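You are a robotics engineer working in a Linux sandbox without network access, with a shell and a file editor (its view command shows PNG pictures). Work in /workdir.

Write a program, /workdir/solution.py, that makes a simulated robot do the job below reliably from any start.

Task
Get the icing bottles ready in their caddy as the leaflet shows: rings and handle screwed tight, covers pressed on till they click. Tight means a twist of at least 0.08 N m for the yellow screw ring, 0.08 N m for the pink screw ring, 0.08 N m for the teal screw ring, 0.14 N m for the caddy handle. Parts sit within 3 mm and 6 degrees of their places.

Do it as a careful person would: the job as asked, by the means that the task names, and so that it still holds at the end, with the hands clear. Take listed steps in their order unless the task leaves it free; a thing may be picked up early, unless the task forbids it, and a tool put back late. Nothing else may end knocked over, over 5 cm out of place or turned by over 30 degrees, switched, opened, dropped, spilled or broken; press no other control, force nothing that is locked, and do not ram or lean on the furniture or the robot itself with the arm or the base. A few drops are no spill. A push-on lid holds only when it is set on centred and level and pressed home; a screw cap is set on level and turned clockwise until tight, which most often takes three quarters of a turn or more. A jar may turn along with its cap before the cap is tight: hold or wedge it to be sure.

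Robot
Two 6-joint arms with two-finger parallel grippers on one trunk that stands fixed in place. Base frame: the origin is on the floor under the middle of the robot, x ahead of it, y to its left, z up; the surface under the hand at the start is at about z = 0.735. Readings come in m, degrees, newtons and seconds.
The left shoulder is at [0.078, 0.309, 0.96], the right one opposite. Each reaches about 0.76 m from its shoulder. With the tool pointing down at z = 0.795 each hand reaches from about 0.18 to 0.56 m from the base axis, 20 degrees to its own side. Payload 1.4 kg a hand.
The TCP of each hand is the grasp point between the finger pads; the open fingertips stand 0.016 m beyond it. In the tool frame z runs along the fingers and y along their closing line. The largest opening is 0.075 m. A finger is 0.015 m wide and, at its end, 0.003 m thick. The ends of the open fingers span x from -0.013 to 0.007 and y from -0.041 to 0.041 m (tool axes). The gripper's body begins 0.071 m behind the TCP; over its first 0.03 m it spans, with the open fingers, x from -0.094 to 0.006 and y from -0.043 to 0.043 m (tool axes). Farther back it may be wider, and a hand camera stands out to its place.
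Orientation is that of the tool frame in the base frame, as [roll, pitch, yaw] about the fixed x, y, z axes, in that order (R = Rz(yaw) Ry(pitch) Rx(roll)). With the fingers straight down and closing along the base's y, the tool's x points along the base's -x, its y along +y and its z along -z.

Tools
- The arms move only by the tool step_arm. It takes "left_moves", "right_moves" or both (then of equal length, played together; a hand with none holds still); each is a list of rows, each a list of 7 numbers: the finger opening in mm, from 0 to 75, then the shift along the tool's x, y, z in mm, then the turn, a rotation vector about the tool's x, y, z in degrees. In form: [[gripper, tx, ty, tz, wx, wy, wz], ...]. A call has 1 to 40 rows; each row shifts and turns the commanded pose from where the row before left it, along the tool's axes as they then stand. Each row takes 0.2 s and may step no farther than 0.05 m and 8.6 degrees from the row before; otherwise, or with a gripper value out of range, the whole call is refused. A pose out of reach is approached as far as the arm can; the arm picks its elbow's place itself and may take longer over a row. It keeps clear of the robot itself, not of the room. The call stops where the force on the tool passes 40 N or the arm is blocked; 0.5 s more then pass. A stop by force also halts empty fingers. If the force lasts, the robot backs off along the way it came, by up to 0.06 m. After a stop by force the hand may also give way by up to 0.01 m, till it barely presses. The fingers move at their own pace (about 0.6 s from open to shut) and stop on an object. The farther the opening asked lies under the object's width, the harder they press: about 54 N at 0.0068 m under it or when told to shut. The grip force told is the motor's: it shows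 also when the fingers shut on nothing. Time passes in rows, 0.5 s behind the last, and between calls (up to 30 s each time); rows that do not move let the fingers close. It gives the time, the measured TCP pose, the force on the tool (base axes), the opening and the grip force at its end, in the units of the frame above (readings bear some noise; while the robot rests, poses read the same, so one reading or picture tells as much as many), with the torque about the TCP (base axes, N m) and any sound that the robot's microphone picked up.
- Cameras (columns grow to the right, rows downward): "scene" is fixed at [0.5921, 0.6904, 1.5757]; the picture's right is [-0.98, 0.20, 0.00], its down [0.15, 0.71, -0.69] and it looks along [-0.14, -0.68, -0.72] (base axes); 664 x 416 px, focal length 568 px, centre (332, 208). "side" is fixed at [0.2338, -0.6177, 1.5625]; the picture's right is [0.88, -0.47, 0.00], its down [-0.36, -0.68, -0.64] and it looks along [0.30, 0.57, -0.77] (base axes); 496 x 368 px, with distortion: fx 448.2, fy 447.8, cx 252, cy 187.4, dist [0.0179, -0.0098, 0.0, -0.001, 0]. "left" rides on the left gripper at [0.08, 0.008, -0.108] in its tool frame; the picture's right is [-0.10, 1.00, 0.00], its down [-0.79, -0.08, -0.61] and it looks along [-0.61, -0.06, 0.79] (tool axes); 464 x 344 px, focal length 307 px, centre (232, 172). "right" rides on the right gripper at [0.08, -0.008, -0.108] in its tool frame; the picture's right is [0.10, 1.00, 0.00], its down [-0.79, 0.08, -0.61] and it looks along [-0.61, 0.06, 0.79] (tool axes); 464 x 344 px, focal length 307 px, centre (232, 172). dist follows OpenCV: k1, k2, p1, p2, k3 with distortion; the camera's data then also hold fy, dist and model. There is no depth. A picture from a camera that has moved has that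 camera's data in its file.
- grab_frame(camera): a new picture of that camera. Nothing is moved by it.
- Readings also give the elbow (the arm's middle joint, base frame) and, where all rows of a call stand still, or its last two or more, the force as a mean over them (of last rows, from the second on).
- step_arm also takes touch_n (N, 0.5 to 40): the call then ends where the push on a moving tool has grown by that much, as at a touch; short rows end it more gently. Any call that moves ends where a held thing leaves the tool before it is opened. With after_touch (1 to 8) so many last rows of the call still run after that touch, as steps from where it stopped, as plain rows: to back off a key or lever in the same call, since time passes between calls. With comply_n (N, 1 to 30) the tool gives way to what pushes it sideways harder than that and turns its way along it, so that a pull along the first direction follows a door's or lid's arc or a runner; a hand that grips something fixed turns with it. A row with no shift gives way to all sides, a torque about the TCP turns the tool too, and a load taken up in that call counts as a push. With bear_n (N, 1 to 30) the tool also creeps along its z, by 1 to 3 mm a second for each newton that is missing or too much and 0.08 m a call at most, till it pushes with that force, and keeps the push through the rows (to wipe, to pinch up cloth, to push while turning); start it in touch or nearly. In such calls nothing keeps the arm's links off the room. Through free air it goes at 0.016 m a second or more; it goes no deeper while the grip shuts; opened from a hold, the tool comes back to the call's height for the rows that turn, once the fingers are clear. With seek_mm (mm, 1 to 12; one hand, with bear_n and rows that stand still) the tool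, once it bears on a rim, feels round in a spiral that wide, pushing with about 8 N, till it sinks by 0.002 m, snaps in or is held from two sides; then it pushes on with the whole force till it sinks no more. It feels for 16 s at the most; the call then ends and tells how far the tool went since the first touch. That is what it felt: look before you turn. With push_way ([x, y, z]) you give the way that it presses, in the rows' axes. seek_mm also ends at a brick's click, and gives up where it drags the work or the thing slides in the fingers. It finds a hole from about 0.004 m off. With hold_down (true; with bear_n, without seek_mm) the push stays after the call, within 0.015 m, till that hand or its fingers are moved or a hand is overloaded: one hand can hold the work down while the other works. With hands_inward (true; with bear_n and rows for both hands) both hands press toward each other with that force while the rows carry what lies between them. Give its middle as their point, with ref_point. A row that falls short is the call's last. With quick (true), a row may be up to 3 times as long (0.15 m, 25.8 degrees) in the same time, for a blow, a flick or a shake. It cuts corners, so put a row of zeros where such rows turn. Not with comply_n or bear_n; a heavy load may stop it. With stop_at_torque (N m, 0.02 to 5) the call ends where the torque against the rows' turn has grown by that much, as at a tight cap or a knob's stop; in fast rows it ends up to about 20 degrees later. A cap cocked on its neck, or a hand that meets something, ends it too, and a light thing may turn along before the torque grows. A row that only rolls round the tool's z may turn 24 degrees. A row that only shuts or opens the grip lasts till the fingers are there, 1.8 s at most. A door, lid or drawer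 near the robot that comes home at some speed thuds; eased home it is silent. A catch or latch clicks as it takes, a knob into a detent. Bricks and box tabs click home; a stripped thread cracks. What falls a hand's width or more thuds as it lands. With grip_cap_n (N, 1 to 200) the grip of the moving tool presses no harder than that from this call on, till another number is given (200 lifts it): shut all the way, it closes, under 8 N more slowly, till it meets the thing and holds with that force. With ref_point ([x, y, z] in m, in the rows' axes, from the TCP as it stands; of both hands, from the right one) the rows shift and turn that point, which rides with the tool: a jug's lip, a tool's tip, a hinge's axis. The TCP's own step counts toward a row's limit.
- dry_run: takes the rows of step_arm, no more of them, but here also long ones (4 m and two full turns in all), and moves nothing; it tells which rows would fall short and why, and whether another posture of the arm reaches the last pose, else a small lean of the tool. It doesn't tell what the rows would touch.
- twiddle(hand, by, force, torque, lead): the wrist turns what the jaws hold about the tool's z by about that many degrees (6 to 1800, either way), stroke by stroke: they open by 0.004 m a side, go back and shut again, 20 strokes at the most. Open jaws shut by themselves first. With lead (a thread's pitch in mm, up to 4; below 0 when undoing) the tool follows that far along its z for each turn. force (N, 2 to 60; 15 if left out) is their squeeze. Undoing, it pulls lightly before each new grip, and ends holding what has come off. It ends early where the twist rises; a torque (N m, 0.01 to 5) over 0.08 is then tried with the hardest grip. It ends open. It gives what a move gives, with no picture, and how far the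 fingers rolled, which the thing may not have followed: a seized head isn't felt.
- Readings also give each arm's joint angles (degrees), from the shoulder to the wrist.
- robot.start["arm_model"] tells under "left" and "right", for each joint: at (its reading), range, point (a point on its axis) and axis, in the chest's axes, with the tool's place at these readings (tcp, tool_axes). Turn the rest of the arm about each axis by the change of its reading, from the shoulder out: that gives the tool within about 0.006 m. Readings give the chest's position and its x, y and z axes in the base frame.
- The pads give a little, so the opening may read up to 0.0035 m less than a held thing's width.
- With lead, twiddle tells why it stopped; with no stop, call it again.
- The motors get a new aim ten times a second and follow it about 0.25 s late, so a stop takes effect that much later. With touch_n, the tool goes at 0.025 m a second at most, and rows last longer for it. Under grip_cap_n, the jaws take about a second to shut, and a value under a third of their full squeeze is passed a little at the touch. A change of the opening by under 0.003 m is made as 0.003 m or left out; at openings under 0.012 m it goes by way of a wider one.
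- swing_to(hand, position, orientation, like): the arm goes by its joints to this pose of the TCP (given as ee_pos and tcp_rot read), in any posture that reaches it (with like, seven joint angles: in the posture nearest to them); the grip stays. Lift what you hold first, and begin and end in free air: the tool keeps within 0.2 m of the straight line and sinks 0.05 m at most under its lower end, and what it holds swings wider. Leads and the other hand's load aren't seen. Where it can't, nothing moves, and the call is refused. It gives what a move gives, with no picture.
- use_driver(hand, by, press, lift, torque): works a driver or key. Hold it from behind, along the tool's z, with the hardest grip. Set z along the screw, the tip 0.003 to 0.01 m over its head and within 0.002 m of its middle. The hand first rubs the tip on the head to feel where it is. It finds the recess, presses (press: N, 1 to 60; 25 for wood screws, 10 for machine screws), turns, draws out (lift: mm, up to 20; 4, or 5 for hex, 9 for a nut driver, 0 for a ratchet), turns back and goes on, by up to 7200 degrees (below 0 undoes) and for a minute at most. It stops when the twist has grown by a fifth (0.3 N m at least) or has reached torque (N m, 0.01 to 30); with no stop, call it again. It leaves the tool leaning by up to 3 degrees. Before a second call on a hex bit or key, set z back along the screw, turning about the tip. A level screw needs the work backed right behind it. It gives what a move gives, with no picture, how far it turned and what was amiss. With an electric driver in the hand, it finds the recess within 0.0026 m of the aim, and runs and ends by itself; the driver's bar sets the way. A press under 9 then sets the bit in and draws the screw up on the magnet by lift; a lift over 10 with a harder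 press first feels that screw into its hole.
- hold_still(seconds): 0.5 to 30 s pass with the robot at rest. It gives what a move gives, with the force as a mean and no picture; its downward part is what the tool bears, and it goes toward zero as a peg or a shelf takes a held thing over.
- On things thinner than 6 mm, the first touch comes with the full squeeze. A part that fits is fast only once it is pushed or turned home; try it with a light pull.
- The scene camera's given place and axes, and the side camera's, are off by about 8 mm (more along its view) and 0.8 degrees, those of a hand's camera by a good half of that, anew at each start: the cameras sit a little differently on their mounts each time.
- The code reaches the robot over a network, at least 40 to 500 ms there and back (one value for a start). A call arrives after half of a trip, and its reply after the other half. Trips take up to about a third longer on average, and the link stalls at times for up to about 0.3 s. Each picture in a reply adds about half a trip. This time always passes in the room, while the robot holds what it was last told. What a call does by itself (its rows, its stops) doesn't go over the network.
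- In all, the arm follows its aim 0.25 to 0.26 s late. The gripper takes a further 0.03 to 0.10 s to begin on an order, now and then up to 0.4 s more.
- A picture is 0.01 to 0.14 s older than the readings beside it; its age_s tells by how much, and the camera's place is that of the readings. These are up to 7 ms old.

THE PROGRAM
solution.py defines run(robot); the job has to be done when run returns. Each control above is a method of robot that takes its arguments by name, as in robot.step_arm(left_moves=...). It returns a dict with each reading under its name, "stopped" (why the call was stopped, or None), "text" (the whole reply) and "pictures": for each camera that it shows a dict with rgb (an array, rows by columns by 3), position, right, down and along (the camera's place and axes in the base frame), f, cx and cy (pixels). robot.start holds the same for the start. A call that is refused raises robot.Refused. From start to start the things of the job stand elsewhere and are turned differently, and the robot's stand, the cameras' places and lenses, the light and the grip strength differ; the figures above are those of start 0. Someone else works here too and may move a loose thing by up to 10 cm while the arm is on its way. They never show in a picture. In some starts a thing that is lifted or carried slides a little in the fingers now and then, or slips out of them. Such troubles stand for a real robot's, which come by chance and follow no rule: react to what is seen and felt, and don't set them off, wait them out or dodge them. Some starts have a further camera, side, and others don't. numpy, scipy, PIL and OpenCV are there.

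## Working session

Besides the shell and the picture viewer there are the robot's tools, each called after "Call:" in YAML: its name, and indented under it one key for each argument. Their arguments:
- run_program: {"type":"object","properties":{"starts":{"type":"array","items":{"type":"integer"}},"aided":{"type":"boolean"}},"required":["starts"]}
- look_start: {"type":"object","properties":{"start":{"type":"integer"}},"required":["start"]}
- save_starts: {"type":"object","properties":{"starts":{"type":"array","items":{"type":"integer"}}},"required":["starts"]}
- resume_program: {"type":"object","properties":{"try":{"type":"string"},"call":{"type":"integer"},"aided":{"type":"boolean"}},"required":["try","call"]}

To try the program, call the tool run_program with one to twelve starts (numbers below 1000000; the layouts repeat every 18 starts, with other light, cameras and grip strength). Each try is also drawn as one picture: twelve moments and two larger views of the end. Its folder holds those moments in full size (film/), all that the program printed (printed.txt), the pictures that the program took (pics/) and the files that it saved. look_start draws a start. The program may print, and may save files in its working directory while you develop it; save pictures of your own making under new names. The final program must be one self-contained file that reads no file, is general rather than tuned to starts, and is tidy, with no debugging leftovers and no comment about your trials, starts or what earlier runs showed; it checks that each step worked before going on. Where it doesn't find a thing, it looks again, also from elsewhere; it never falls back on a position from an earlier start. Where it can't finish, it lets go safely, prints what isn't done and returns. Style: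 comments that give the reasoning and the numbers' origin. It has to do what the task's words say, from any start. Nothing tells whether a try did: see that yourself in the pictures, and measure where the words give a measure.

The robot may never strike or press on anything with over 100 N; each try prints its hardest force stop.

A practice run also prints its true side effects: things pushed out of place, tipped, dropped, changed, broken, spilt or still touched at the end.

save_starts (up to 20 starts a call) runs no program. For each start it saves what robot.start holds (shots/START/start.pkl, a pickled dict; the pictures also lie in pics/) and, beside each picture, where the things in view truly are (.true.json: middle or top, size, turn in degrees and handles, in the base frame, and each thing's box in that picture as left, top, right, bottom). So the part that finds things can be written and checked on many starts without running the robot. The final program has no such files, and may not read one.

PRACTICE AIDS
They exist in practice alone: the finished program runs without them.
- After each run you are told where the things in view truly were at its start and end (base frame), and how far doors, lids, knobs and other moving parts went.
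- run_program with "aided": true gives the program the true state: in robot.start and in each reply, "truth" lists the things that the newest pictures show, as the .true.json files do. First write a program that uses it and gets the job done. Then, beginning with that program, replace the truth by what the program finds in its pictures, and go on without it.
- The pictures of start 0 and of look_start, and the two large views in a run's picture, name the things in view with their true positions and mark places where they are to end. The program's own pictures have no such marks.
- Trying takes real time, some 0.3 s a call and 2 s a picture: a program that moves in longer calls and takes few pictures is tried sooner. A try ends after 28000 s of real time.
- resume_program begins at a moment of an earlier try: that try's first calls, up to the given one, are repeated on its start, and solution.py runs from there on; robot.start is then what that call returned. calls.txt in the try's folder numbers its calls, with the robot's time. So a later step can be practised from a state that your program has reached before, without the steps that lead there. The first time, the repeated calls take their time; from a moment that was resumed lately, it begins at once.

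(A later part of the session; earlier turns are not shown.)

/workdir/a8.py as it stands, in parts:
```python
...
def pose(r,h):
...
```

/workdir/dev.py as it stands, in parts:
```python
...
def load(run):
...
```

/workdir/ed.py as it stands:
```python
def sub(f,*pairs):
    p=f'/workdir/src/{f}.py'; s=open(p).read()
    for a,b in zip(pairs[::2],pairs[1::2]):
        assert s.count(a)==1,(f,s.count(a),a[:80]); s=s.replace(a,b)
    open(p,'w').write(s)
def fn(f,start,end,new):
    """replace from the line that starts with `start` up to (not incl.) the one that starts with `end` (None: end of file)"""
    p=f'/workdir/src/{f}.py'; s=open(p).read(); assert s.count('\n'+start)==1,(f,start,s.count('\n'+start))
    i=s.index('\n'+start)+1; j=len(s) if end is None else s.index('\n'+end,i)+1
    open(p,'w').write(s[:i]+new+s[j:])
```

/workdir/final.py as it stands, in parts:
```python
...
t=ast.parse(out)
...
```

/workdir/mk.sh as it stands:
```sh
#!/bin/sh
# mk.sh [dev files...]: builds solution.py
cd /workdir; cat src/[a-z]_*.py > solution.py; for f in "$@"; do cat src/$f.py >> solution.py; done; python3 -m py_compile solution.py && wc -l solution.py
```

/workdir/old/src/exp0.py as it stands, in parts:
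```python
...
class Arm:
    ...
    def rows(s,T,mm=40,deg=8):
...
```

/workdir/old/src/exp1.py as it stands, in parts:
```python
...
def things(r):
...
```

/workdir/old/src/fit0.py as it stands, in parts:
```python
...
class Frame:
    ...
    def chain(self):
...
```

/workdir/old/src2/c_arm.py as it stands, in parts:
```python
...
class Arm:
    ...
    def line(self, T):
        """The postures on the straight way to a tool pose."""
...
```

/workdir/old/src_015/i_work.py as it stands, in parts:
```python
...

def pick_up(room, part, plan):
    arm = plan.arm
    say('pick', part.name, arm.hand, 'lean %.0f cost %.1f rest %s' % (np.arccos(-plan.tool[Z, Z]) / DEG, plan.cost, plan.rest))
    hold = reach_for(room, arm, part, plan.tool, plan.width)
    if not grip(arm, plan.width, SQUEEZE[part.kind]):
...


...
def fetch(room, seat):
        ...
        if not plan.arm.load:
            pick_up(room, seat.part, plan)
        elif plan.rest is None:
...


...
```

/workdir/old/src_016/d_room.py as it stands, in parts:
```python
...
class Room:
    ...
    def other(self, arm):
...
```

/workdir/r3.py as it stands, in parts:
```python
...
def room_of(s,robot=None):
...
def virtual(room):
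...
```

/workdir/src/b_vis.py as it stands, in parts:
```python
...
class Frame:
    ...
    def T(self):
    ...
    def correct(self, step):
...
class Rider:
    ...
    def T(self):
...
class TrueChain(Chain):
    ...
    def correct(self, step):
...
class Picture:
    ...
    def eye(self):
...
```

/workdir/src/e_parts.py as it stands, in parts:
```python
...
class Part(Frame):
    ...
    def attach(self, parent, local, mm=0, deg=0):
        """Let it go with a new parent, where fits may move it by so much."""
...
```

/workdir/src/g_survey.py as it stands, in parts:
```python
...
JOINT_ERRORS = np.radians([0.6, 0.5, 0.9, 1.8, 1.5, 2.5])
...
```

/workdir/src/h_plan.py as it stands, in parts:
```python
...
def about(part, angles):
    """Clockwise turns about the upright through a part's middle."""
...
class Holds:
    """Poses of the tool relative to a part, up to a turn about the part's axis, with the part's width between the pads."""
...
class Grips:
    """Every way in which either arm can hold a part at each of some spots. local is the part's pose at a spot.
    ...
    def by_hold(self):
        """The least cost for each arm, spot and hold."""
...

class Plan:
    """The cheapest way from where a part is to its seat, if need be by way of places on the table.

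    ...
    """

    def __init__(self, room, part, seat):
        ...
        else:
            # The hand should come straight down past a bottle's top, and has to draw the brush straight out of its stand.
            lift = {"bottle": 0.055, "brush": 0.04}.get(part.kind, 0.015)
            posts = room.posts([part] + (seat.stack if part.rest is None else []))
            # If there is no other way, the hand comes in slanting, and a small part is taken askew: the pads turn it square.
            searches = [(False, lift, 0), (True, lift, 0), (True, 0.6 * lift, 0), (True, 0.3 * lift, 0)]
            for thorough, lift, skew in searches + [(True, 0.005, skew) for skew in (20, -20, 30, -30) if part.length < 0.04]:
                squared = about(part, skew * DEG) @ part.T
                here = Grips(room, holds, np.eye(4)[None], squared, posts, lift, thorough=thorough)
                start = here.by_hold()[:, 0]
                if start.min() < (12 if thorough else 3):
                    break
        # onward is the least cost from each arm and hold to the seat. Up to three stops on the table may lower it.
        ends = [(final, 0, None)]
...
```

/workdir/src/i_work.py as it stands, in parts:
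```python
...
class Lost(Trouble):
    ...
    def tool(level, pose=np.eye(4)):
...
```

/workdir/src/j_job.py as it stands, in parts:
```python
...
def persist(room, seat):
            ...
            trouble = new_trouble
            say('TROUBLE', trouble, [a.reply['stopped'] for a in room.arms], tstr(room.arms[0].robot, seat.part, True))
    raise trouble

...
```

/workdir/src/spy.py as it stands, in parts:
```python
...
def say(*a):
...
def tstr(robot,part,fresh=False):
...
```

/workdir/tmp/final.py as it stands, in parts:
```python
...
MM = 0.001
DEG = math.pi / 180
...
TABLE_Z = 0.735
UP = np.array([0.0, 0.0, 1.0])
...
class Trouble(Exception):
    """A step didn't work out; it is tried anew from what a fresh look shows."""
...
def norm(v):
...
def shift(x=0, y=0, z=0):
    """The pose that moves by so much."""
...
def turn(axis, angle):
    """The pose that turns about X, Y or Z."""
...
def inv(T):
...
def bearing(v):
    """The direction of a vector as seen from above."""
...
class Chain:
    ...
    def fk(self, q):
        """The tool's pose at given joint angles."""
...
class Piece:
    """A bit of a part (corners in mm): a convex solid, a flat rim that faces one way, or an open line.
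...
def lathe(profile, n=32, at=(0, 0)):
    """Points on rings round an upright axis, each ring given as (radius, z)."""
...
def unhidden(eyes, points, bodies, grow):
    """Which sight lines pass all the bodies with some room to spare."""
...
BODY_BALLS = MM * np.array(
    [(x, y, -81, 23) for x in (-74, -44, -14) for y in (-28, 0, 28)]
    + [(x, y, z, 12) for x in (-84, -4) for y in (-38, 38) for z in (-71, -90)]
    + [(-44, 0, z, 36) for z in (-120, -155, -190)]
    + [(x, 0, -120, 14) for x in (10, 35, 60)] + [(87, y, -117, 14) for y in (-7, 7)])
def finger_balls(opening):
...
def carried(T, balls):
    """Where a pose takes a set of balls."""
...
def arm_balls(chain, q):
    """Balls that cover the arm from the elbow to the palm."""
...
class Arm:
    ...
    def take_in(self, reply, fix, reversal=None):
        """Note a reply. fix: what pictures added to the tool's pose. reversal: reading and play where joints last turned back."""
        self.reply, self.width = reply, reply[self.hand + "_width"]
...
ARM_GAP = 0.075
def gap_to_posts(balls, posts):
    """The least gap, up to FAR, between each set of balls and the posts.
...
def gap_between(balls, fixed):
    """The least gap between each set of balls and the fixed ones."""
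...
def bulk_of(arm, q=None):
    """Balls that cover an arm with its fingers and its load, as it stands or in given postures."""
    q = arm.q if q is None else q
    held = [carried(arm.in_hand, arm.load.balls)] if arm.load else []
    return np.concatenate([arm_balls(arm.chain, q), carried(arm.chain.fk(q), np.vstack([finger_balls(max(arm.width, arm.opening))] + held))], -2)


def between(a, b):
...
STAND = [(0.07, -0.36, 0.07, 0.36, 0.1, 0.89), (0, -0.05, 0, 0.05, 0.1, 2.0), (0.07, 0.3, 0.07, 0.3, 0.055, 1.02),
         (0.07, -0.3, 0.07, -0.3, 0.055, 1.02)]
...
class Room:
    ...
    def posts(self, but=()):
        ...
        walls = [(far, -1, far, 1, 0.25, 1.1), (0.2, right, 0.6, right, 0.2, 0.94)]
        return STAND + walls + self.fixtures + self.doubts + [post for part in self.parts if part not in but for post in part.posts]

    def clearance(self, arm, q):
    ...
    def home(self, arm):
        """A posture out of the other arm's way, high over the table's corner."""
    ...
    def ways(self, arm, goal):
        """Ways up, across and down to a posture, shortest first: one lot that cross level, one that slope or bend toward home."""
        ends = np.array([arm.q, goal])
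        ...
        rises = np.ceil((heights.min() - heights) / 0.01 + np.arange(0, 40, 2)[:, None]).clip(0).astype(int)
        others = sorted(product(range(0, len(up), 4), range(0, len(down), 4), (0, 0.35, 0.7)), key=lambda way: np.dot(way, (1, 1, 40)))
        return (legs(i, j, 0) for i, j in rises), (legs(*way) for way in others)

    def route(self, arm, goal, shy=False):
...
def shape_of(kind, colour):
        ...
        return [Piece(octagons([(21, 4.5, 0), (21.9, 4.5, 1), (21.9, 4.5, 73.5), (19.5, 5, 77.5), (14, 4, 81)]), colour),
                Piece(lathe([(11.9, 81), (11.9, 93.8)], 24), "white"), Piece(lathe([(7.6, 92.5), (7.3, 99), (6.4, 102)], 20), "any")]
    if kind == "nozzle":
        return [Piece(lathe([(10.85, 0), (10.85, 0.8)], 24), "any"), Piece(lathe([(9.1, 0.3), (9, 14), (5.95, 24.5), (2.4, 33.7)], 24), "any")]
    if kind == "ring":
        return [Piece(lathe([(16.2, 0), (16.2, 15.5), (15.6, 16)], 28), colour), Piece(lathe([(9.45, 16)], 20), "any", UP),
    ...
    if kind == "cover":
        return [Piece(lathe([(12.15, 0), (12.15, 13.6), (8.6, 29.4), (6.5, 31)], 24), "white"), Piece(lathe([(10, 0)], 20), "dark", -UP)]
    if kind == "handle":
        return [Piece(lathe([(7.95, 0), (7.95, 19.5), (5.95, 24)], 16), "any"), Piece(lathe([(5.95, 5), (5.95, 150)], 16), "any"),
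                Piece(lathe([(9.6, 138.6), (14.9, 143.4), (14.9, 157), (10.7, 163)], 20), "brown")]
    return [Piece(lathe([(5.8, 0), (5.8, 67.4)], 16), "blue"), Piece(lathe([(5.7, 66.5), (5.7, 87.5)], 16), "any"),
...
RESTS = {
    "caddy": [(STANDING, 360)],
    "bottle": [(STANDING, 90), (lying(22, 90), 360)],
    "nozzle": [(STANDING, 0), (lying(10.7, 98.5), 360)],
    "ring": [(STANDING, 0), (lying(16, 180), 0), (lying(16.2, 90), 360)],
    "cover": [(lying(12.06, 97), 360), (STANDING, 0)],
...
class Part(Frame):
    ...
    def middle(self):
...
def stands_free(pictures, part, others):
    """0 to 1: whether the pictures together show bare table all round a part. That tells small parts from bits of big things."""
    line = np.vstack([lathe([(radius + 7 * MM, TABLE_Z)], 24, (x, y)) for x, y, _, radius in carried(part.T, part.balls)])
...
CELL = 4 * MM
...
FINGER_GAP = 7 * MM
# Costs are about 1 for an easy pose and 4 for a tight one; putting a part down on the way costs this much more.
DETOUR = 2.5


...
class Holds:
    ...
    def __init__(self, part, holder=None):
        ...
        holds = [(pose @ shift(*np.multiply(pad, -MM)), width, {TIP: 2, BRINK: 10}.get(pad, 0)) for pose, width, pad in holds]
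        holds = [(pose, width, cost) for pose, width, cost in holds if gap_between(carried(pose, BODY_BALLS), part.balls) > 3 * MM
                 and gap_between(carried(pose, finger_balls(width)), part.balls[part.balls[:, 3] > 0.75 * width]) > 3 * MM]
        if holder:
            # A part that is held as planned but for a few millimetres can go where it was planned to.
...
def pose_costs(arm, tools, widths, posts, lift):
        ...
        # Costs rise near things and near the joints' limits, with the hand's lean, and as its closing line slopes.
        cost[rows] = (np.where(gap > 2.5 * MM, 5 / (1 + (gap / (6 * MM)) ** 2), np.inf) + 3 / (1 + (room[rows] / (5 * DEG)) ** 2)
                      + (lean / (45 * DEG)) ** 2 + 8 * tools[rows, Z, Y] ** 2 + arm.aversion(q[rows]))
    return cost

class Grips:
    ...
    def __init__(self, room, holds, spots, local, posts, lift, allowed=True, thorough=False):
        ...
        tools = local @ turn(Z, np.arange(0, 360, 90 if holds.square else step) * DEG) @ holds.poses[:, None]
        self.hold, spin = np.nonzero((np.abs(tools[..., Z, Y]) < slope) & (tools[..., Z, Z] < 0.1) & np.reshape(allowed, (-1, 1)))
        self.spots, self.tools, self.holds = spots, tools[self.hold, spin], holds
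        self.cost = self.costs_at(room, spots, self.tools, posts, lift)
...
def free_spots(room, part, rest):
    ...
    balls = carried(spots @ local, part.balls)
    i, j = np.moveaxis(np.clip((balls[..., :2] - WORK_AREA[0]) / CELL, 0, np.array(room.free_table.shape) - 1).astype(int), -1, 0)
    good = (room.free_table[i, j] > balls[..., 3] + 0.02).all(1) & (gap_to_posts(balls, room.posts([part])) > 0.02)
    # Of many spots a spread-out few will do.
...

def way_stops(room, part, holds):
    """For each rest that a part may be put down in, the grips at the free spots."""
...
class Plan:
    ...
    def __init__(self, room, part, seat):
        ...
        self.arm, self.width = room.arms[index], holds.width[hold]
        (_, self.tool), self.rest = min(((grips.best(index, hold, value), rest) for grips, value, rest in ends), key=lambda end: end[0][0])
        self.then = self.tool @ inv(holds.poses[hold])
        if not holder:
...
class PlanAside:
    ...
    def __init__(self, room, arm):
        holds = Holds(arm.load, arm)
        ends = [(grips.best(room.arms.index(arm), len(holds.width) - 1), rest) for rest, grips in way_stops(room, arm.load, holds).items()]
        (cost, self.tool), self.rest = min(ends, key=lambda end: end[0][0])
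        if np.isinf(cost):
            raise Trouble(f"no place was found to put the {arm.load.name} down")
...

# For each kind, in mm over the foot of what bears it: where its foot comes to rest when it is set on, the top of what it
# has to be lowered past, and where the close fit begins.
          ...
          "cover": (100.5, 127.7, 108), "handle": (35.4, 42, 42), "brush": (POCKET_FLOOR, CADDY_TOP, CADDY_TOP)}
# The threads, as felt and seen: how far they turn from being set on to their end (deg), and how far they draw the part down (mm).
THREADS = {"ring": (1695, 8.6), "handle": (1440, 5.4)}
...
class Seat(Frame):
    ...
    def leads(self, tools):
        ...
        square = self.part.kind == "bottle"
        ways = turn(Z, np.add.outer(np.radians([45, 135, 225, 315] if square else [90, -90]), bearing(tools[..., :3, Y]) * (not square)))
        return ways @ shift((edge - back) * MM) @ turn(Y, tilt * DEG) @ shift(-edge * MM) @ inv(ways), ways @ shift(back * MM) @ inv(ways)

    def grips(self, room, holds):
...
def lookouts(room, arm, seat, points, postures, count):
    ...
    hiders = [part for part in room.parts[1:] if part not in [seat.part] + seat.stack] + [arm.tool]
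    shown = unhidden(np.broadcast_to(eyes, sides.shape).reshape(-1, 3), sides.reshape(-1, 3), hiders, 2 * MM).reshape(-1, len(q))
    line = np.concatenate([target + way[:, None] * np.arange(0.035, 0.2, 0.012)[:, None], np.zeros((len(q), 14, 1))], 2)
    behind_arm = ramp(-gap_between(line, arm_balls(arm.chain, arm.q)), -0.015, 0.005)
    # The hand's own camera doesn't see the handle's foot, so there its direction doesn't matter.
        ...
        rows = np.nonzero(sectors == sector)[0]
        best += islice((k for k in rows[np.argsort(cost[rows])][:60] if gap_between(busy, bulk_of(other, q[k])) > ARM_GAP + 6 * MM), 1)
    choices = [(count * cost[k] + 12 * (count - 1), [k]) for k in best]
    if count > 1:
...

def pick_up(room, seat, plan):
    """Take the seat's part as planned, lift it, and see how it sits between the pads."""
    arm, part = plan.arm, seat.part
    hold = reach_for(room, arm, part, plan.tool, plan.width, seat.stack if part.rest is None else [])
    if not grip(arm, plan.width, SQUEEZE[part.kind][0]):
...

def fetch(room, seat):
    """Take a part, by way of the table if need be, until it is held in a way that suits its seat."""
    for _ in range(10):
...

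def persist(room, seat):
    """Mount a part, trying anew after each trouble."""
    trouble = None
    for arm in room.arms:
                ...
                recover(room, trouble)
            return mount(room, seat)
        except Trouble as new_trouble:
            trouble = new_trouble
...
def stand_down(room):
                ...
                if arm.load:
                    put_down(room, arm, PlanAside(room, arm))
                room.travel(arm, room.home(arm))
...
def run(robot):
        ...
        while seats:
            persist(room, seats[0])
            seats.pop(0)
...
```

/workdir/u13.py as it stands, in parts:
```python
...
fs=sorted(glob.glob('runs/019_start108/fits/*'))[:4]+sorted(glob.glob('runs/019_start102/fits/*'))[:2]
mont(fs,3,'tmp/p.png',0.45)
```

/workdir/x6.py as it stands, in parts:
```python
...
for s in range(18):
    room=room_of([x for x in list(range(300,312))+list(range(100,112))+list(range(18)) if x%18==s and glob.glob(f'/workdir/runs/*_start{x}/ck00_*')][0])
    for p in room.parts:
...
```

```bash
cd /workdir && cat > x7.py <<'E'
from ed import *
sub('d_room',
'''    held = [carried(arm.in_hand, arm.load.balls)] if arm.load else []
    return np.concatenate([arm_balls(arm.chain, q), carried(arm.chain.fk(q), np.vstack([finger_balls(max(arm.width, arm.opening))] + held))], -2)
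''','''    held = [carried(arm.in_hand, arm.load.balls)] if arm.load else []
    hand = np.vstack([finger_balls(max(arm.width, arm.opening))] + held)
    return np.concatenate([arm_balls(arm.chain, q), carried(arm.chain.fk(q), hand)], -2)
''',
'''        return STAND + walls + self.fixtures + self.doubts + [post for part in self.parts if part not in but for post in part.posts]
''','''        parts = [post for part in self.parts if part not in but for post in part.posts]
        return STAND + walls + self.fixtures + self.doubts + parts
''',
'''        others = sorted(product(range(0, len(up), 4), range(0, len(down), 4), (0, 0.35, 0.7)), key=lambda way: np.dot(way, (1, 1, 40)))
''','''        others = sorted(product(range(0, len(up), 4), range(0, len(down), 4), (0, 0.35, 0.7)),
                        key=lambda way: np.dot(way, (1, 1, 40)))
''',
'"""Ways up, across and down to a posture, shortest first: one lot that cross level, one that slope or bend toward home."""','"""Ways up, across and down to a posture, shortest first: those that cross level, and those that slope or bend."""')
sub('c_arm','''"""Note a reply. fix: what pictures added to the tool's pose. reversal: reading and play where joints last turned back."""''',
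'''"""Note a reply. fix: what pictures added to the tool's pose. reversal: each joint's reading and play at its last turn."""'''.replace(" each joint's reading and play at its last turn"," reading and play where each joint turned back").replace("fix: what pictures added to the tool's pose.","fix: what pictures added to the pose."))
sub('e_parts',
'''"white"), Piece(lathe([(7.6, 92.5)''','''"white"),
                Piece(lathe([(7.6, 92.5)''',
'''24), "any"), Piece(lathe([(9.1, 0.3)''','''24), "any"),
                Piece(lathe([(9.1, 0.3)''',
'''24), "white"), Piece(lathe([(10, 0)], 20), "dark", -UP)]''','''24), "white"),
                Piece(lathe([(10, 0)], 20), "dark", -UP)]''',
'''16), "any"), Piece(lathe([(5.95, 5), (5.95, 150)]''','''16), "any"),
                Piece(lathe([(5.95, 5), (5.95, 150)]''')
sub('f_find','"""0 to 1: whether the pictures together show bare table all round a part. That tells small parts from bits of big things."""','"""0 to 1: whether the pictures together show bare table all round a part, as they don\'t round a bit of a big thing."""')
sub('h_plan',
'''        holds = [(pose, width, cost) for pose, width, cost in holds if gap_between(carried(pose, BODY_BALLS), part.balls) > 3 * MM
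''','''        holds = [(pose, width, cost) for pose, width, cost in holds
                 if gap_between(carried(pose, BODY_BALLS), part.balls) > 3 * MM
''',
'''        cost[rows] = (np.where(gap > 2.5 * MM, 5 / (1 + (gap / (6 * MM)) ** 2), np.inf) + 3 / (1 + (room[rows] / (5 * DEG)) ** 2)
''','''        cost[rows] = (np.where(gap > 2.5 * MM, 5 / (1 + (gap / (6 * MM)) ** 2), np.inf)
                      + 3 / (1 + (room[rows] / (5 * DEG)) ** 2)
''',
'''        self.hold, spin = np.nonzero((np.abs(tools[..., Z, Y]) < slope) & (tools[..., Z, Z] < 0.1) & np.reshape(allowed, (-1, 1)))
''','''        from_above = (np.abs(tools[..., Z, Y]) < slope) & (tools[..., Z, Z] < 0.1)
        self.hold, spin = np.nonzero(from_above & np.reshape(allowed, (-1, 1)))
''',
'''    i, j = np.moveaxis(np.clip((balls[..., :2] - WORK_AREA[0]) / CELL, 0, np.array(room.free_table.shape) - 1).astype(int), -1, 0)
''','''    on_map = np.clip((balls[..., :2] - WORK_AREA[0]) / CELL, 0, np.array(room.free_table.shape) - 1)
    i, j = np.moveaxis(on_map.astype(int), -1, 0)
''',
'''        (_, self.tool), self.rest = min(((grips.best(index, hold, value), rest) for grips, value, rest in ends), key=lambda end: end[0][0])
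''','''        _, self.tool, self.rest = min(((*grips.best(index, hold, value), rest) for grips, value, rest in ends),
                                      key=lambda end: end[0])
''',
'''        ends = [(grips.best(room.arms.index(arm), len(holds.width) - 1), rest) for rest, grips in way_stops(room, arm.load, holds).items()]
        (cost, self.tool), self.rest = min(ends, key=lambda end: end[0][0])
''','''        index, as_held = room.arms.index(arm), len(holds.width) - 1
        ends = [(*grips.best(index, as_held), rest) for rest, grips in way_stops(room, arm.load, holds).items()]
        cost, self.tool, self.rest = min(ends, key=lambda end: end[0])
''',
'# The threads, as felt and seen: how far they turn from being set on to their end (deg), and how far they draw the part down (mm).','# The threads, as felt and seen: the turn from being set on to their end (deg), and how far that draws the part down (mm).',
'''        ways = turn(Z, np.add.outer(np.radians([45, 135, 225, 315] if square else [90, -90]), bearing(tools[..., :3, Y]) * (not square)))
        return ways @ shift((edge - back) * MM) @ turn(Y, tilt * DEG) @ shift(-edge * MM) @ inv(ways), ways @ shift(back * MM) @ inv(ways)
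''','''        angles = np.radians([45, 135, 225, 315] if square else [90, -90])
        ways = turn(Z, np.add.outer(angles, bearing(tools[..., :3, Y]) * (not square)))
        tilted = shift((edge - back) * MM) @ turn(Y, tilt * DEG) @ shift(-edge * MM)
        return ways @ tilted @ inv(ways), ways @ shift(back * MM) @ inv(ways)
''')
sub('i_work',
'''    shown = unhidden(np.broadcast_to(eyes, sides.shape).reshape(-1, 3), sides.reshape(-1, 3), hiders, 2 * MM).reshape(-1, len(q))
''','''    shown = unhidden(np.broadcast_to(eyes, sides.shape).reshape(-1, 3), sides.reshape(-1, 3), hiders, 2 * MM)
    shown = shown.reshape(-1, len(q))
''',
'''        best += islice((k for k in rows[np.argsort(cost[rows])][:60] if gap_between(busy, bulk_of(other, q[k])) > ARM_GAP + 6 * MM), 1)
''','''        rows = rows[np.argsort(cost[rows])][:60]
        best += islice((k for k in rows if gap_between(busy, bulk_of(other, q[k])) > ARM_GAP + 6 * MM), 1)
''')
E
python3 x7.py && python3 final.py tmp/final.py && ./mk.sh spy go && cat > x8.py <<'E'
from r3 import *
def scatter(room,rng):
    fixed=[p for p in room.parts if p.kind in('caddy','brush')]; loose=[p for p in room.parts if p not in fixed]
    done=list(fixed)
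    for p in loose:
        for _ in range(5000):
            x,y=rng.uniform(.24,.75),rng.uniform(-.44,.46)
            p.lay(shift(x,y,TABLE_Z)@turn(Z,rng.uniform(0,7)),0)
            m=p.middle; d=min(norm(m[:2]-(0.06,v)) for v in(.3,-.3))
            B=carried(p.T,p.balls); ij=((B[:,:2]-WORK_AREA[0])/CELL).astype(int)
            if (ij<0).any() or (ij>=room.free_table.shape).any(): continue
            if d>(.63 if p.kind=='handle' else .70) or norm((m-room.parts[0].middle)[:2])>.43: continue
            if (room.free_table[ij[:,0],ij[:,1]]<B[:,3]+.012).any(): continue
            if gap_to_posts(B[None]*(1,1,0,1),room.fixtures+[q for o in done for q in o.posts])[0]<.018: continue
            break
        done.append(p)
if __name__=='__main__':
  for seed in range(int(sys.argv[1]),int(sys.argv[2])):
    rng=np.random.default_rng(seed); s=300+seed%12; room=room_of(s); scatter(room,rng)
    where={p:(p.middle[:2]/MM).round() for p in room.parts}; seats=seats_in_order(room.parts)
    out=virtual(room)
    print(seed,' | '.join('%d %s @%s'%(i,o,where[t.part]) for i,(o,t) in enumerate(zip(out,seats)) if 'FAIL' in o or float(o[3:].split()[0])>14),flush=True)
E
timeout 560 python3 x8.py 0 50 > tmp/x8a.txt 2>&1 & timeout 560 python3 x8.py 50 100 > tmp/x8b.txt 2>&1; wait; cat tmp/x8a.txt tmp/x8b.txt
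```

```text
unused ['TURRET', '_']
undefined []
2382 lines; longest [(126, 1764), (126, 1853), (126, 1968), (126, 1987), (126, 2238), (127, 1128), (127, 1884), (128, 1111), (128, 1305), (128, 1329), (128, 1774), (128, 2178)]
2481 solution.py
0 
1 
2 
3 
4 
5 
6 
7 
8 
9 
10 
11 8 ri:FAIL @[671.0  89.0]
50 
51 1 bo:FAIL @[721.0  82.0] | 10 co:21.3 l46>39s0 r33>64 (24s) @[676.0  35.0]
52 
53 
54 10 co:21.6 l48>39s0 r33>64 (21s) @[746.0 248.0]
55 
56 8 ri:FAIL @[702.0  36.0]
57 
58 
59 
```

```bash
cd /workdir && cat > x9.py <<'E'
from x8 import *
for seed,idx in ((11,8),(51,1),(56,8)):
    rng=np.random.default_rng(seed); s=300+seed%12; room=room_of(s); scatter(room,rng); seats=seats_in_order(room.parts); t=seats[idx]; p=t.part
    print(seed,p.name,p.middle/MM,'caddy',room.parts[0].middle/MM,[(o.name,(o.middle[:2]/MM).round()) for o in room.parts[1:] if o is not p and norm((o.middle-p.middle)[:2])<.2])
    def tr(tag):
        try: P=Plan(room,p,t); print('  ',tag,'%.1f'%P.cost,P.arm.hand,'lean %.0f'%(np.arccos(-P.tool[2,2])/DEG),P.rest)
        except Trouble: print('  ',tag,'FAIL')
    tr('at start')
    for o in seats[:idx]: o.part.attach(o,np.eye(4))
    tr('at step')
    posts=room.posts; room.posts=lambda but=():posts(list(but)+room.parts[1:]); tr('caddy only')
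    room.posts=lambda but=():posts(list(but)+room.parts); tr('nothing')
E
python3 x9.py
```

```text
11 yellow ring [671.4  89.1 743.0] caddy [522.2 121.1 755.4] [('cover', array([625.0,  -1.0]))]
   at start 6.5 left lean 52 None
   at step FAIL
   caddy only 4.2 left lean 40 None
   nothing 3.1 left lean 48 None
51 yellow bottle [721.1  82.2 786.0] caddy [490.3 -65.2 755.5] [('pink bottle', array([651.0, 219.0])), ('handle', array([609.0, -24.0])), ('cover', array([676.0,  35.0]))]
   at start FAIL
   at step FAIL
   caddy only FAIL
   nothing FAIL
56 yellow ring [702.4  35.5 743.0] caddy [539.5  35.0 755.5] [('pink ring', array([ 702.0, -124.0])), ('cover', array([653.0, -92.0]))]
   at start FAIL
   at step FAIL
   caddy only FAIL
   nothing 5.3 left lean 52 None
```

```bash
cd /workdir && cat > x10.py <<'E'
from r3 import *
im=np.full((700,1100,3),255,np.uint8); C={'caddy':(0,60,120),'bottle':(0,0,255),'brush':(255,0,0),'handle':(0,0,0),'ring':(0,170,0),'cover':(200,0,200),'nozzle':(128,128,128)}
px=lambda p:(int(550-p[1]*1000),int(850-p[0]*1000))
for s in range(18):
    room=room_of([x for x in list(range(300,312))+list(range(100,112))+list(range(18)) if x%18==s and glob.glob(f'/workdir/runs/*_start{x}/ck00_*')][0])
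    b=[p for p in room.parts if p.kind=='brush'][0].middle[:2]-(0.391,0.295)
    far=sorted(((min(norm(p.middle[:2]-(0.06,y)) for y in(.3,-.3)),p.kind) for p in room.parts),reverse=True)[:3]
    print(s,'shift',(b/0.05).round()*50,'caddy',((room.parts[0].middle[:2]-b)/MM).round(),'%.0f'%(bearing(room.parts[0].T[:3,0])/DEG),' '.join('%s %.0f'%(k,d/MM) for d,k in far),'near',min((round(p.middle[0]/MM),p.kind) for p in room.parts))
    for p in room.parts:
        m=p.middle[:2]-b; cv2.circle(im,px(m),9 if p.kind=='caddy' else 5,C[p.kind],-1); cv2.putText(im,str(s),px(m+(0,-.006)),0,.3,(0,0,0))
for x in(.2,.3,.4,.5,.6,.7): cv2.line(im,px((x,.55)),px((x,-.55)),(220,220,220)); cv2.putText(im,str(x),px((x,.54)),0,.4,(0,0,0))
cv2.imwrite('tmp/p.png',im)
E
python3 x10.py
```

```text
0 shift [-0.0  0.0] caddy [490.0  34.0] -90 nozzle 652 bottle 621 nozzle 608 near (306, 'handle')
1 shift [-50.0  -0.0] caddy [490.0  35.0] -90 bottle 568 bottle 563 cover 486 near (238, 'nozzle')
2 shift [50.0  0.0] caddy [490.0  34.0] -90 cover 712 ring 679 bottle 570 near (338, 'nozzle')
3 shift [-50.0   0.0] caddy [477.0   5.0] -85 cover 591 handle 553 nozzle 540 near (271, 'bottle')
4 shift [100.0 -50.0] caddy [494.0  46.0] -92 bottle 707 cover 634 caddy 612 near (401, 'bottle')
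5 shift [-0.0 50.0] caddy [523.0  69.0] -84 handle 625 ring 624 nozzle 616 near (311, 'nozzle')
6 shift [ -0.0 100.0] caddy [489.0  34.0] -90 handle 608 cover 600 nozzle 573 near (294, 'bottle')
7 shift [ -50.0 -100.0] caddy [490.0  35.0] -90 ring 604 cover 586 nozzle 570 near (248, 'bottle')
8 shift [-0.0 50.0] caddy [529.0  42.0] -91 ring 611 bottle 604 ring 572 near (318, 'nozzle')
9 shift [ 0.0 50.0] caddy [489.0  35.0] -90 bottle 677 nozzle 666 handle 621 near (302, 'nozzle')
10 shift [-0.0  0.0] caddy [511.0  48.0] -88 ring 649 bottle 564 ring 545 near (297, 'bottle')
11 shift [-0.0  0.0] caddy [482.0  32.0] -92 ring 606 ring 603 bottle 580 near (308, 'bottle')
12 shift [-50.0 -50.0] caddy [382.0 105.0] 63 bottle 629 ring 554 cover 547 near (274, 'ring')
13 shift [ -0.0 100.0] caddy [493.0  49.0] -85 handle 591 nozzle 585 ring 577 near (319, 'bottle')
14 shift [  0.0 100.0] caddy [488.0 -12.0] -94 nozzle 651 cover 632 ring 582 near (309, 'cover')
15 shift [   0.0 -100.0] caddy [490.0  35.0] -90 bottle 641 ring 638 cover 620 near (302, 'handle')
16 shift [50.0  0.0] caddy [481.0  39.0] -89 nozzle 668 nozzle 629 handle 594 near (380, 'bottle')
17 shift [ -50.0 -100.0] caddy [557.0  33.0] -93 bottle 648 cover 511 caddy 504 near (273, 'ring')
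```

View /workdir/tmp/p.png

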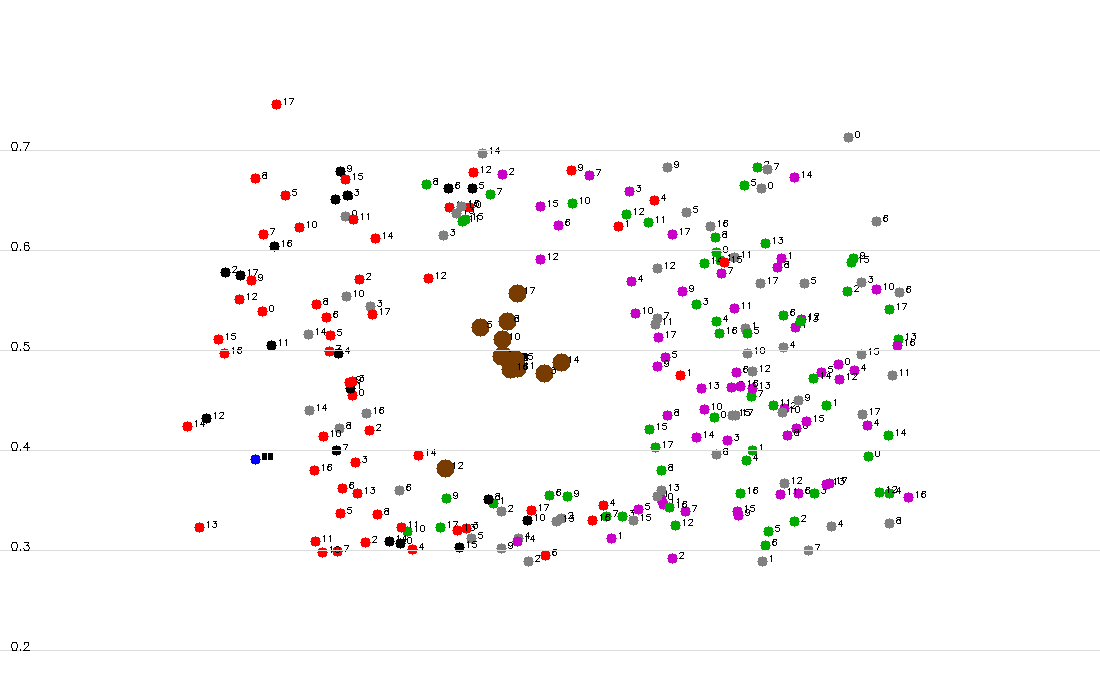

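```bash
cd /workdir && cat > x11.py <<'E'
from ed import *
sub('h_plan',
'''            # The hand should come straight down past a bottle's top, and has to draw the brush straight out of its stand.
            lift = {"bottle": 0.055, "brush": 0.04}.get(part.kind, 0.015)
            posts = room.posts([part] + (seat.stack if part.rest is None else []))
            # If there is no other way, the hand comes in slanting, and a small part is taken askew: the pads turn it square.
            searches = [(False, lift, 0), (True, lift, 0), (True, 0.6 * lift, 0), (True, 0.3 * lift, 0)]
            for thorough, lift, skew in searches + [(True, 0.005, skew) for skew in (20, -20, 30, -30) if part.length < 0.04]:
                squared = about(part, skew * DEG) @ part.T
                here = Grips(room, holds, np.eye(4)[None], squared, posts, lift, thorough=thorough)
                start = here.by_hold()[:, 0]
                if start.min() < (12 if thorough else 3):
                    break
''','''            here, squared = first_grips(room, part, holds, seat.stack if part.rest is None else [])
            start = here.by_hold()[:, 0]
''',
'''class Plan:
''','''def first_grips(room, part, holds, but=()):
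    """The ways to take a part where it is, as if some others weren't there, and its pose once the pads have it."""
    # The hand should come straight down past a bottle's top, and has to draw the brush straight out of its stand.
    lift, posts = {"bottle": 0.055, "brush": 0.04}.get(part.kind, 0.015), room.posts([part, *but])
    # If there is no other way, the hand comes in slanting, and a small part is taken askew: the pads turn it square.
    searches = [(False, lift, 0), (True, lift, 0), (True, 0.6 * lift, 0), (True, 0.3 * lift, 0)]
    for thorough, lift, skew in searches + [(True, 0.005, skew) for skew in (20, -20, 30, -30) if part.length < 0.04]:
        squared = about(part, skew * DEG) @ part.T
        grips = Grips(room, holds, np.eye(4)[None], squared, posts, lift, thorough=thorough)
        if grips.cost.min(initial=np.inf) < (12 if thorough else 3):
            break
    return grips, squared


class Plan:
''')
E
python3 x11.py; cat > x12.py <<'E'
from r3 import *
IDS=[[x for x in list(range(300,312))+list(range(100,112))+list(range(18)) if x%18==s and glob.glob(f'/workdir/runs/*_start{x}/ck00_*')][0] for s in range(18)]
def off(room): return [p for p in room.parts if p.kind=='brush'][0].middle[:2]-(0.391,0.295)
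POS={}
for s in IDS:
    r=room_of(s)
    for p in r.parts: POS.setdefault(p.kind,[]).append(p.middle[:2]-off(r))
reach=lambda p:min(norm(p.middle[:2]-(0.06,v)) for v in(.3,-.3))
def layout(seed):
    rng=np.random.default_rng(seed); room=room_of(IDS[seed%18]); b=off(room)
    fixed=[p for p in room.parts if p.kind in('caddy','brush')]; done=list(fixed)
    for p in [p for p in room.parts if p not in fixed]:
        while True:
            m=POS[p.kind][rng.integers(len(POS[p.kind]))]+rng.normal(0,.04,2)
            if not(.285<m[0]<.70 and -.36<m[1]<.36): continue
            T=turn(Z,rng.uniform(0,7)); p.lay(shift(0,0,TABLE_Z)@T,0); p.lay(shift(*(m+b-p.middle[:2]),TABLE_Z)@T,0)
            if reach(p)>.715: continue
            if gap_to_posts(carried(p.T,p.balls)[None]*(1,1,0,1),room.fixtures+[q for o in done for q in o.posts])[0]<.016: continue
            break
        done.append(p)
    for a in room.arms: a.chain.correct(rng.normal(0,1,6)*JOINT_ERRORS-a.chain.zero)
    return room
H={}
def cost(room,p,but=()):
    if p.kind not in H: H[p.kind]=Holds(p)
    return first_grips(room,p,H[p.kind],but)[0].cost.min(initial=np.inf)
if __name__=='__main__':
  for seed in range(int(sys.argv[1]),int(sys.argv[2])):
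    room=layout(seed); out=[]
    for t in seats_in_order(room.parts):
        p=t.part; c=cost(room,p)
        if c>12:
            r0=layout(seed); p0=r0.parts[room.parts.index(p)]
            out.append('%s d%.0f c%.0f first%.0f noloose%.0f caddy%.0f none%.0f'%(p.kind,reach(p)/MM,c,cost(r0,p0),cost(room,p,[o for o in room.parts[1:] if o.rest is not None]),cost(room,p,room.parts[1:]),cost(room,p,room.parts)))
        p.attach(t,np.eye(4))
    print(seed,' | '.join(out),flush=True)
E
./mk.sh spy go; timeout 570 python3 x12.py 0 500 > tmp/x8a.txt 2>&1 & timeout 570 python3 x12.py 500 1000 > tmp/x8b.txt 2>&1; wait; cat tmp/x8a.txt tmp/x8b.txt | wc -l;  cat tmp/x8a.txt tmp/x8b.txt | grep -c cinf; cat tmp/x8a.txt tmp/x8b.txt | grep ' c' | head -70
```

```text
2486 solution.py
1000
79
9 bottle d637 cinf first2 nolooseinf caddy2 none2
38 bottle d692 cinf first9 nolooseinf caddy9 none4 | ring d711 cinf firstinf nolooseinf caddyinf noneinf
70 ring d702 cinf firstinf nolooseinf caddyinf none6
76 nozzle d704 cinf firstinf nolooseinf caddyinf noneinf | cover d707 cinf firstinf nolooseinf caddyinf noneinf
94 nozzle d714 cinf firstinf nolooseinf caddyinf noneinf
101 handle d692 cinf first4 nolooseinf caddy4 none3
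113 nozzle d646 cinf first3 nolooseinf caddy3 none2
134 nozzle d653 cinf first7 nolooseinf caddy6 none2
139 handle d619 cinf first2 nolooseinf caddy2 none2
146 ring d705 cinf firstinf nolooseinf caddyinf noneinf
148 ring d714 cinf firstinf nolooseinf caddyinf noneinf
164 bottle d686 cinf first8 nolooseinf caddy8 none4
178 cover d702 cinf first13 nolooseinf caddy13 none8
191 bottle d644 cinf first2 nolooseinf caddy2 none2
194 bottle d668 cinf first2 nolooseinf caddy2 none2
198 bottle d675 cinf first3 nolooseinf caddy3 none2
218 ring d646 cinf first4 nolooseinf caddy4 none2
232 handle d714 cinf firstinf nolooseinf caddyinf noneinf
250 nozzle d694 cinf firstinf noloose8 caddy8 none5
256 nozzle d707 cinf firstinf nolooseinf caddyinf noneinf
304 nozzle d701 cinf firstinf nolooseinf caddyinf none5
308 nozzle d678 cinf firstinf nolooseinf caddyinf none3
311 nozzle d649 cinf first5 nolooseinf caddy5 none2
312 nozzle d685 cinf firstinf nolooseinf caddyinf noneinf
323 nozzle d624 cinf first2 nolooseinf caddy2 none1
365 nozzle d630 cinf first5 nolooseinf caddy5 none2
376 ring d658 cinf firstinf nolooseinf caddyinf none2
396 bottle d607 cinf firstinf noloose2 caddy2 none2
398 nozzle d683 cinf firstinf nolooseinf caddyinf none4
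400 nozzle d707 cinf firstinf nolooseinf caddyinf noneinf
416 cover d675 cinf first11 nolooseinf caddy9 none3
418 ring d705 cinf firstinf nolooseinf caddyinf noneinf
428 handle d625 cinf first3 nolooseinf caddy3 none3
430 nozzle d685 cinf firstinf noloose4 caddy4 none4
436 nozzle d710 cinf firstinf nolooseinf caddyinf noneinf
447 nozzle d693 cinf firstinf nolooseinf caddyinf noneinf
448 bottle d693 cinf firstinf nolooseinf caddyinf none5
451 handle d637 cinf first2 nolooseinf caddy2 none2
454 cover d698 cinf firstinf nolooseinf caddyinf none5
470 ring d697 cinf firstinf nolooseinf caddyinf none4
472 nozzle d708 cinf firstinf nolooseinf caddyinf noneinf
488 cover d709 cinf firstinf nolooseinf caddyinf none5
510 bottle d627 cinf first3 nolooseinf caddy3 none3
520 bottle d684 cinf firstinf noloose2 caddy2 none2
527 cover d658 cinf first7 nolooseinf caddy7 none3
560 bottle d712 cinf firstinf nolooseinf caddyinf none4
574 ring d703 cinf firstinf nolooseinf caddyinf noneinf
580 nozzle d714 cinf firstinf nolooseinf caddyinf noneinf
603 ring d686 cinf firstinf nolooseinf caddyinf none4
607 bottle d627 cinf first2 nolooseinf caddy2 none2
617 nozzle d618 cinf first3 nolooseinf caddy3 none1
628 ring d712 cinf firstinf nolooseinf caddyinf noneinf
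640 nozzle d625 cinf first3 nolooseinf caddy3 none1
656 ring d627 cinf first2 nolooseinf caddy2 none1
704 ring d694 cinf firstinf nolooseinf caddyinf noneinf
710 nozzle d630 cinf first3 nolooseinf caddy3 none1
718 nozzle d710 cinf firstinf nolooseinf caddyinf noneinf
722 bottle d676 cinf firstinf nolooseinf caddyinf noneinf
726 handle d641 cinf first2 nolooseinf caddy2 none1
736 nozzle d709 cinf firstinf nolooseinf caddyinf noneinf
742 ring d708 cinf firstinf nolooseinf caddyinf noneinf
744 bottle d628 cinf first2 nolooseinf caddy2 none2
760 nozzle d708 cinf firstinf nolooseinf caddyinf noneinf
808 ring d652 cinf first7 nolooseinf caddy7 none2
826 cover d714 cinf firstinf nolooseinf caddyinf none9
836 nozzle d611 cinf first3 nolooseinf caddy3 none1
848 nozzle d656 cinf first6 nolooseinf caddy6 none2
878 bottle d626 cinf firstinf noloose2 caddy2 none2
886 nozzle d707 cinf firstinf nolooseinf caddyinf noneinf | nozzle d710 cinf firstinf nolooseinf caddyinf noneinf | ring d705 cinf firstinf nolooseinf caddyinf noneinf
890 ring d636 cinf first3 nolooseinf caddy3 none2
```

```bash
cd /workdir && cat tmp/x8a.txt tmp/x8b.txt | grep cinf | cut -d' ' -f1 > tmp/bad_seeds.txt; cp -r src old/src_020b; cat > x13.py <<'E'
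from ed import *
fn('h_plan','def way_stops(','def first_grips(','''def way_stops(room, part, holds, posts):
    """For each rest that a part may be put down in, the grips at the free spots."""
    return {rest: Grips(room, holds, free_spots(room, part, rest), RESTS[part.kind][rest][0], posts, 0.015)
            for rest in WAY_RESTS[part.kind]}


''')
fn('h_plan','class Plan:','# For each kind, in mm over','''class Plan:
    """The cheapest way from where a part is to its seat, if need be by way of the table; with no seat, into the open.

    For a part that lies free it gives the arm, the tool's pose and the width to grip; for a held part the tool's pose
    at which to let go, and whether that is at the seat (rest is None) or on the table.
    """

    def __init__(self, room, part, seat=None):
        holder = next((arm for arm in room.arms if arm.load is part), None)
        holds = Holds(part, holder)
        self.stack = seat.stack if seat and part.rest is None else []
        # For each arm and hold: the cost of getting it, and the least cost from there on.
        start, onward = np.full((2, 2, len(holds.width)), np.inf)
        if holder:
            start[room.arms.index(holder), -2:] = 0
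        else:
            here, squared = first_grips(room, part, holds, self.stack)
            start = here.by_hold()[:, 0]
        ends = []
        if seat:
            final = seat.grips(room, holds)
            ends, onward = [(final, 0, None)], final.by_hold()[:, 0]
        if (start + onward).min() > DETOUR + 2.5:
            # A part that is left for later must be within reach once the caddy is full, 0.14 m tall and 0.16 m across.
            full = [] if seat else [(*room.parts[0].middle[:2], *room.parts[0].middle[:2], 0.08, TABLE_Z + 0.14)]
            stops = way_stops(room, part, holds, room.posts([part]) + full)
            costs = {rest: stop.by_hold() for rest, stop in stops.items()}
            for _ in range(3):
                # It is best left in its usual rest, in which it can't roll off.
                values = {rest: (cost + (onward[:, None] if seat else 10 * rest)).min((0, 2)) + DETOUR
                          for rest, cost in costs.items()}
                for rest, cost in costs.items():
                    onward = np.minimum(onward, (cost + values[rest][:, None]).min(1, initial=np.inf))
            ends += [(stops[rest], values[rest], rest) for rest in stops]
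        self.cost = (start + onward).min()
        if np.isinf(self.cost):
            raise Trouble(f"no way was found to move the {part.name}")
        index, hold = np.unravel_index((start + onward).argmin(), start.shape)
        self.arm, self.width = room.arms[index], holds.width[hold]
        _, self.tool, self.rest = min(((*grips.best(index, hold, value), rest) for grips, value, rest in ends),
                                      key=lambda end: end[0])
        self.then = self.tool @ inv(holds.poses[hold])
        if not holder:
            self.tool = here.best(index, hold)[1]
            self.in_hand = inv(self.tool) @ squared


@contextmanager
def as_if_filled(seats):
    """Let plans see these seats' parts in their places for a while."""
    saved = [(seat.part, seat.part.parent, seat.part.local) for seat in seats]
    for seat in seats:
        seat.part.parent, seat.part.local = seat, np.eye(4)
    try:
        yield
    finally:
        for part, parent, local in saved:
            part.parent, part.local = parent, local


def hemmed_in(room, seats):
    """A loose part that can be taken now but hardly when its turn comes, or a neighbour that keeps the hand from one."""
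    def cost(part, but=()):
        return first_grips(room, part, Holds(part), but)[0].cost.min(initial=np.inf)

    loose = [seat.part for seat in seats if seat.part.rest is not None and seat.part.kind != "brush"]
    for part in loose:
        with as_if_filled(seats[:[seat.part for seat in seats].index(part)]):
            later = cost(part)
        if later < AWKWARD:
            continue
        if cost(part) < later - 2 * DETOUR:
            return part
        # The hand and its camera reach about 0.2 m from the fingertips.
        near = [other for other in loose if other is not part and norm(other.middle - part.middle) < 0.2]
        if cost(part, near) < later - 2 * DETOUR:
            return min(near, key=lambda other: min(cost(part, [other]), 99) + min(cost(other), 999) + norm(other.middle - part.middle))
    return None


''')
sub('h_plan','''# Costs are about 1 for an easy pose and 4 for a tight one; putting a part down on the way costs this much more.
DETOUR = 2.5
''','''# Costs are about 1 for an easy pose and 4 for a tight one. Putting a part down on the way costs DETOUR more, and a grip
# that is tight in several ways at once is AWKWARD.
DETOUR, AWKWARD = 2.5, 12
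''','(12 if thorough else 3)','(AWKWARD if thorough else 3)')
sub('i_work','''def pick_up(room, seat, plan):
    """Take the seat's part as planned, lift it, and see how it sits between the pads."""
    arm, part = plan.arm, seat.part
''','''def pick_up(room, part, plan):
    """Take a part as planned, lift it, and see how it sits between the pads."""
    arm = plan.arm
''','seat.stack if part.rest is None else [])','plan.stack)','pick_up(room, seat, plan)','pick_up(room, seat.part, plan)',
'''def fetch(room, seat):
''','''def make_room(room, seats):
    """Move into the open whatever would be hemmed in, or hems another part in. A part held out of its turn goes there too."""
    for _ in range(12):
        held = next((arm.load for arm in room.arms if arm.load), None)
        part = held or hemmed_in(room, seats)
        if part is None or held is seats[0].part:
            return
        plan = Plan(room, part)
        say('  aside', part.name, part.middle / MM, plan.then[:3, 3] / MM)
        if held:
            put_down(room, plan.arm, plan)
        else:
            pick_up(room, part, plan)


def fetch(room, seat):
''')
sub('j_job','''def persist(room, seat):
    """Mount a part, trying anew after each trouble."""
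''','''def persist(room, seats):
    """Mount the first of the parts that are still to go, trying anew after each trouble."""
''','''            return mount(room, seat)
''','''            make_room(room, seats)
            return mount(room, seats[0])
''','tstr(room.arms[0].robot, seat.part, True))\n    raise','tstr(room.arms[0].robot, seats[0].part, True))\n    raise','persist(room, seats[0])','persist(room, seats)','PlanAside(room, arm)','Plan(room, arm.load)')
E
python3 x13.py && ./mk.sh spy go && python3 final.py tmp/final.py
```

```text
2529 solution.py
unused ['TURRET', '_']
undefined []
2429 lines; longest [(126, 2000), (126, 2019), (126, 2096), (126, 2284), (127, 1128), (127, 1916), (128, 1111), (128, 1305), (128, 1329), (128, 1806), (128, 2224), (135, 1758)]
```

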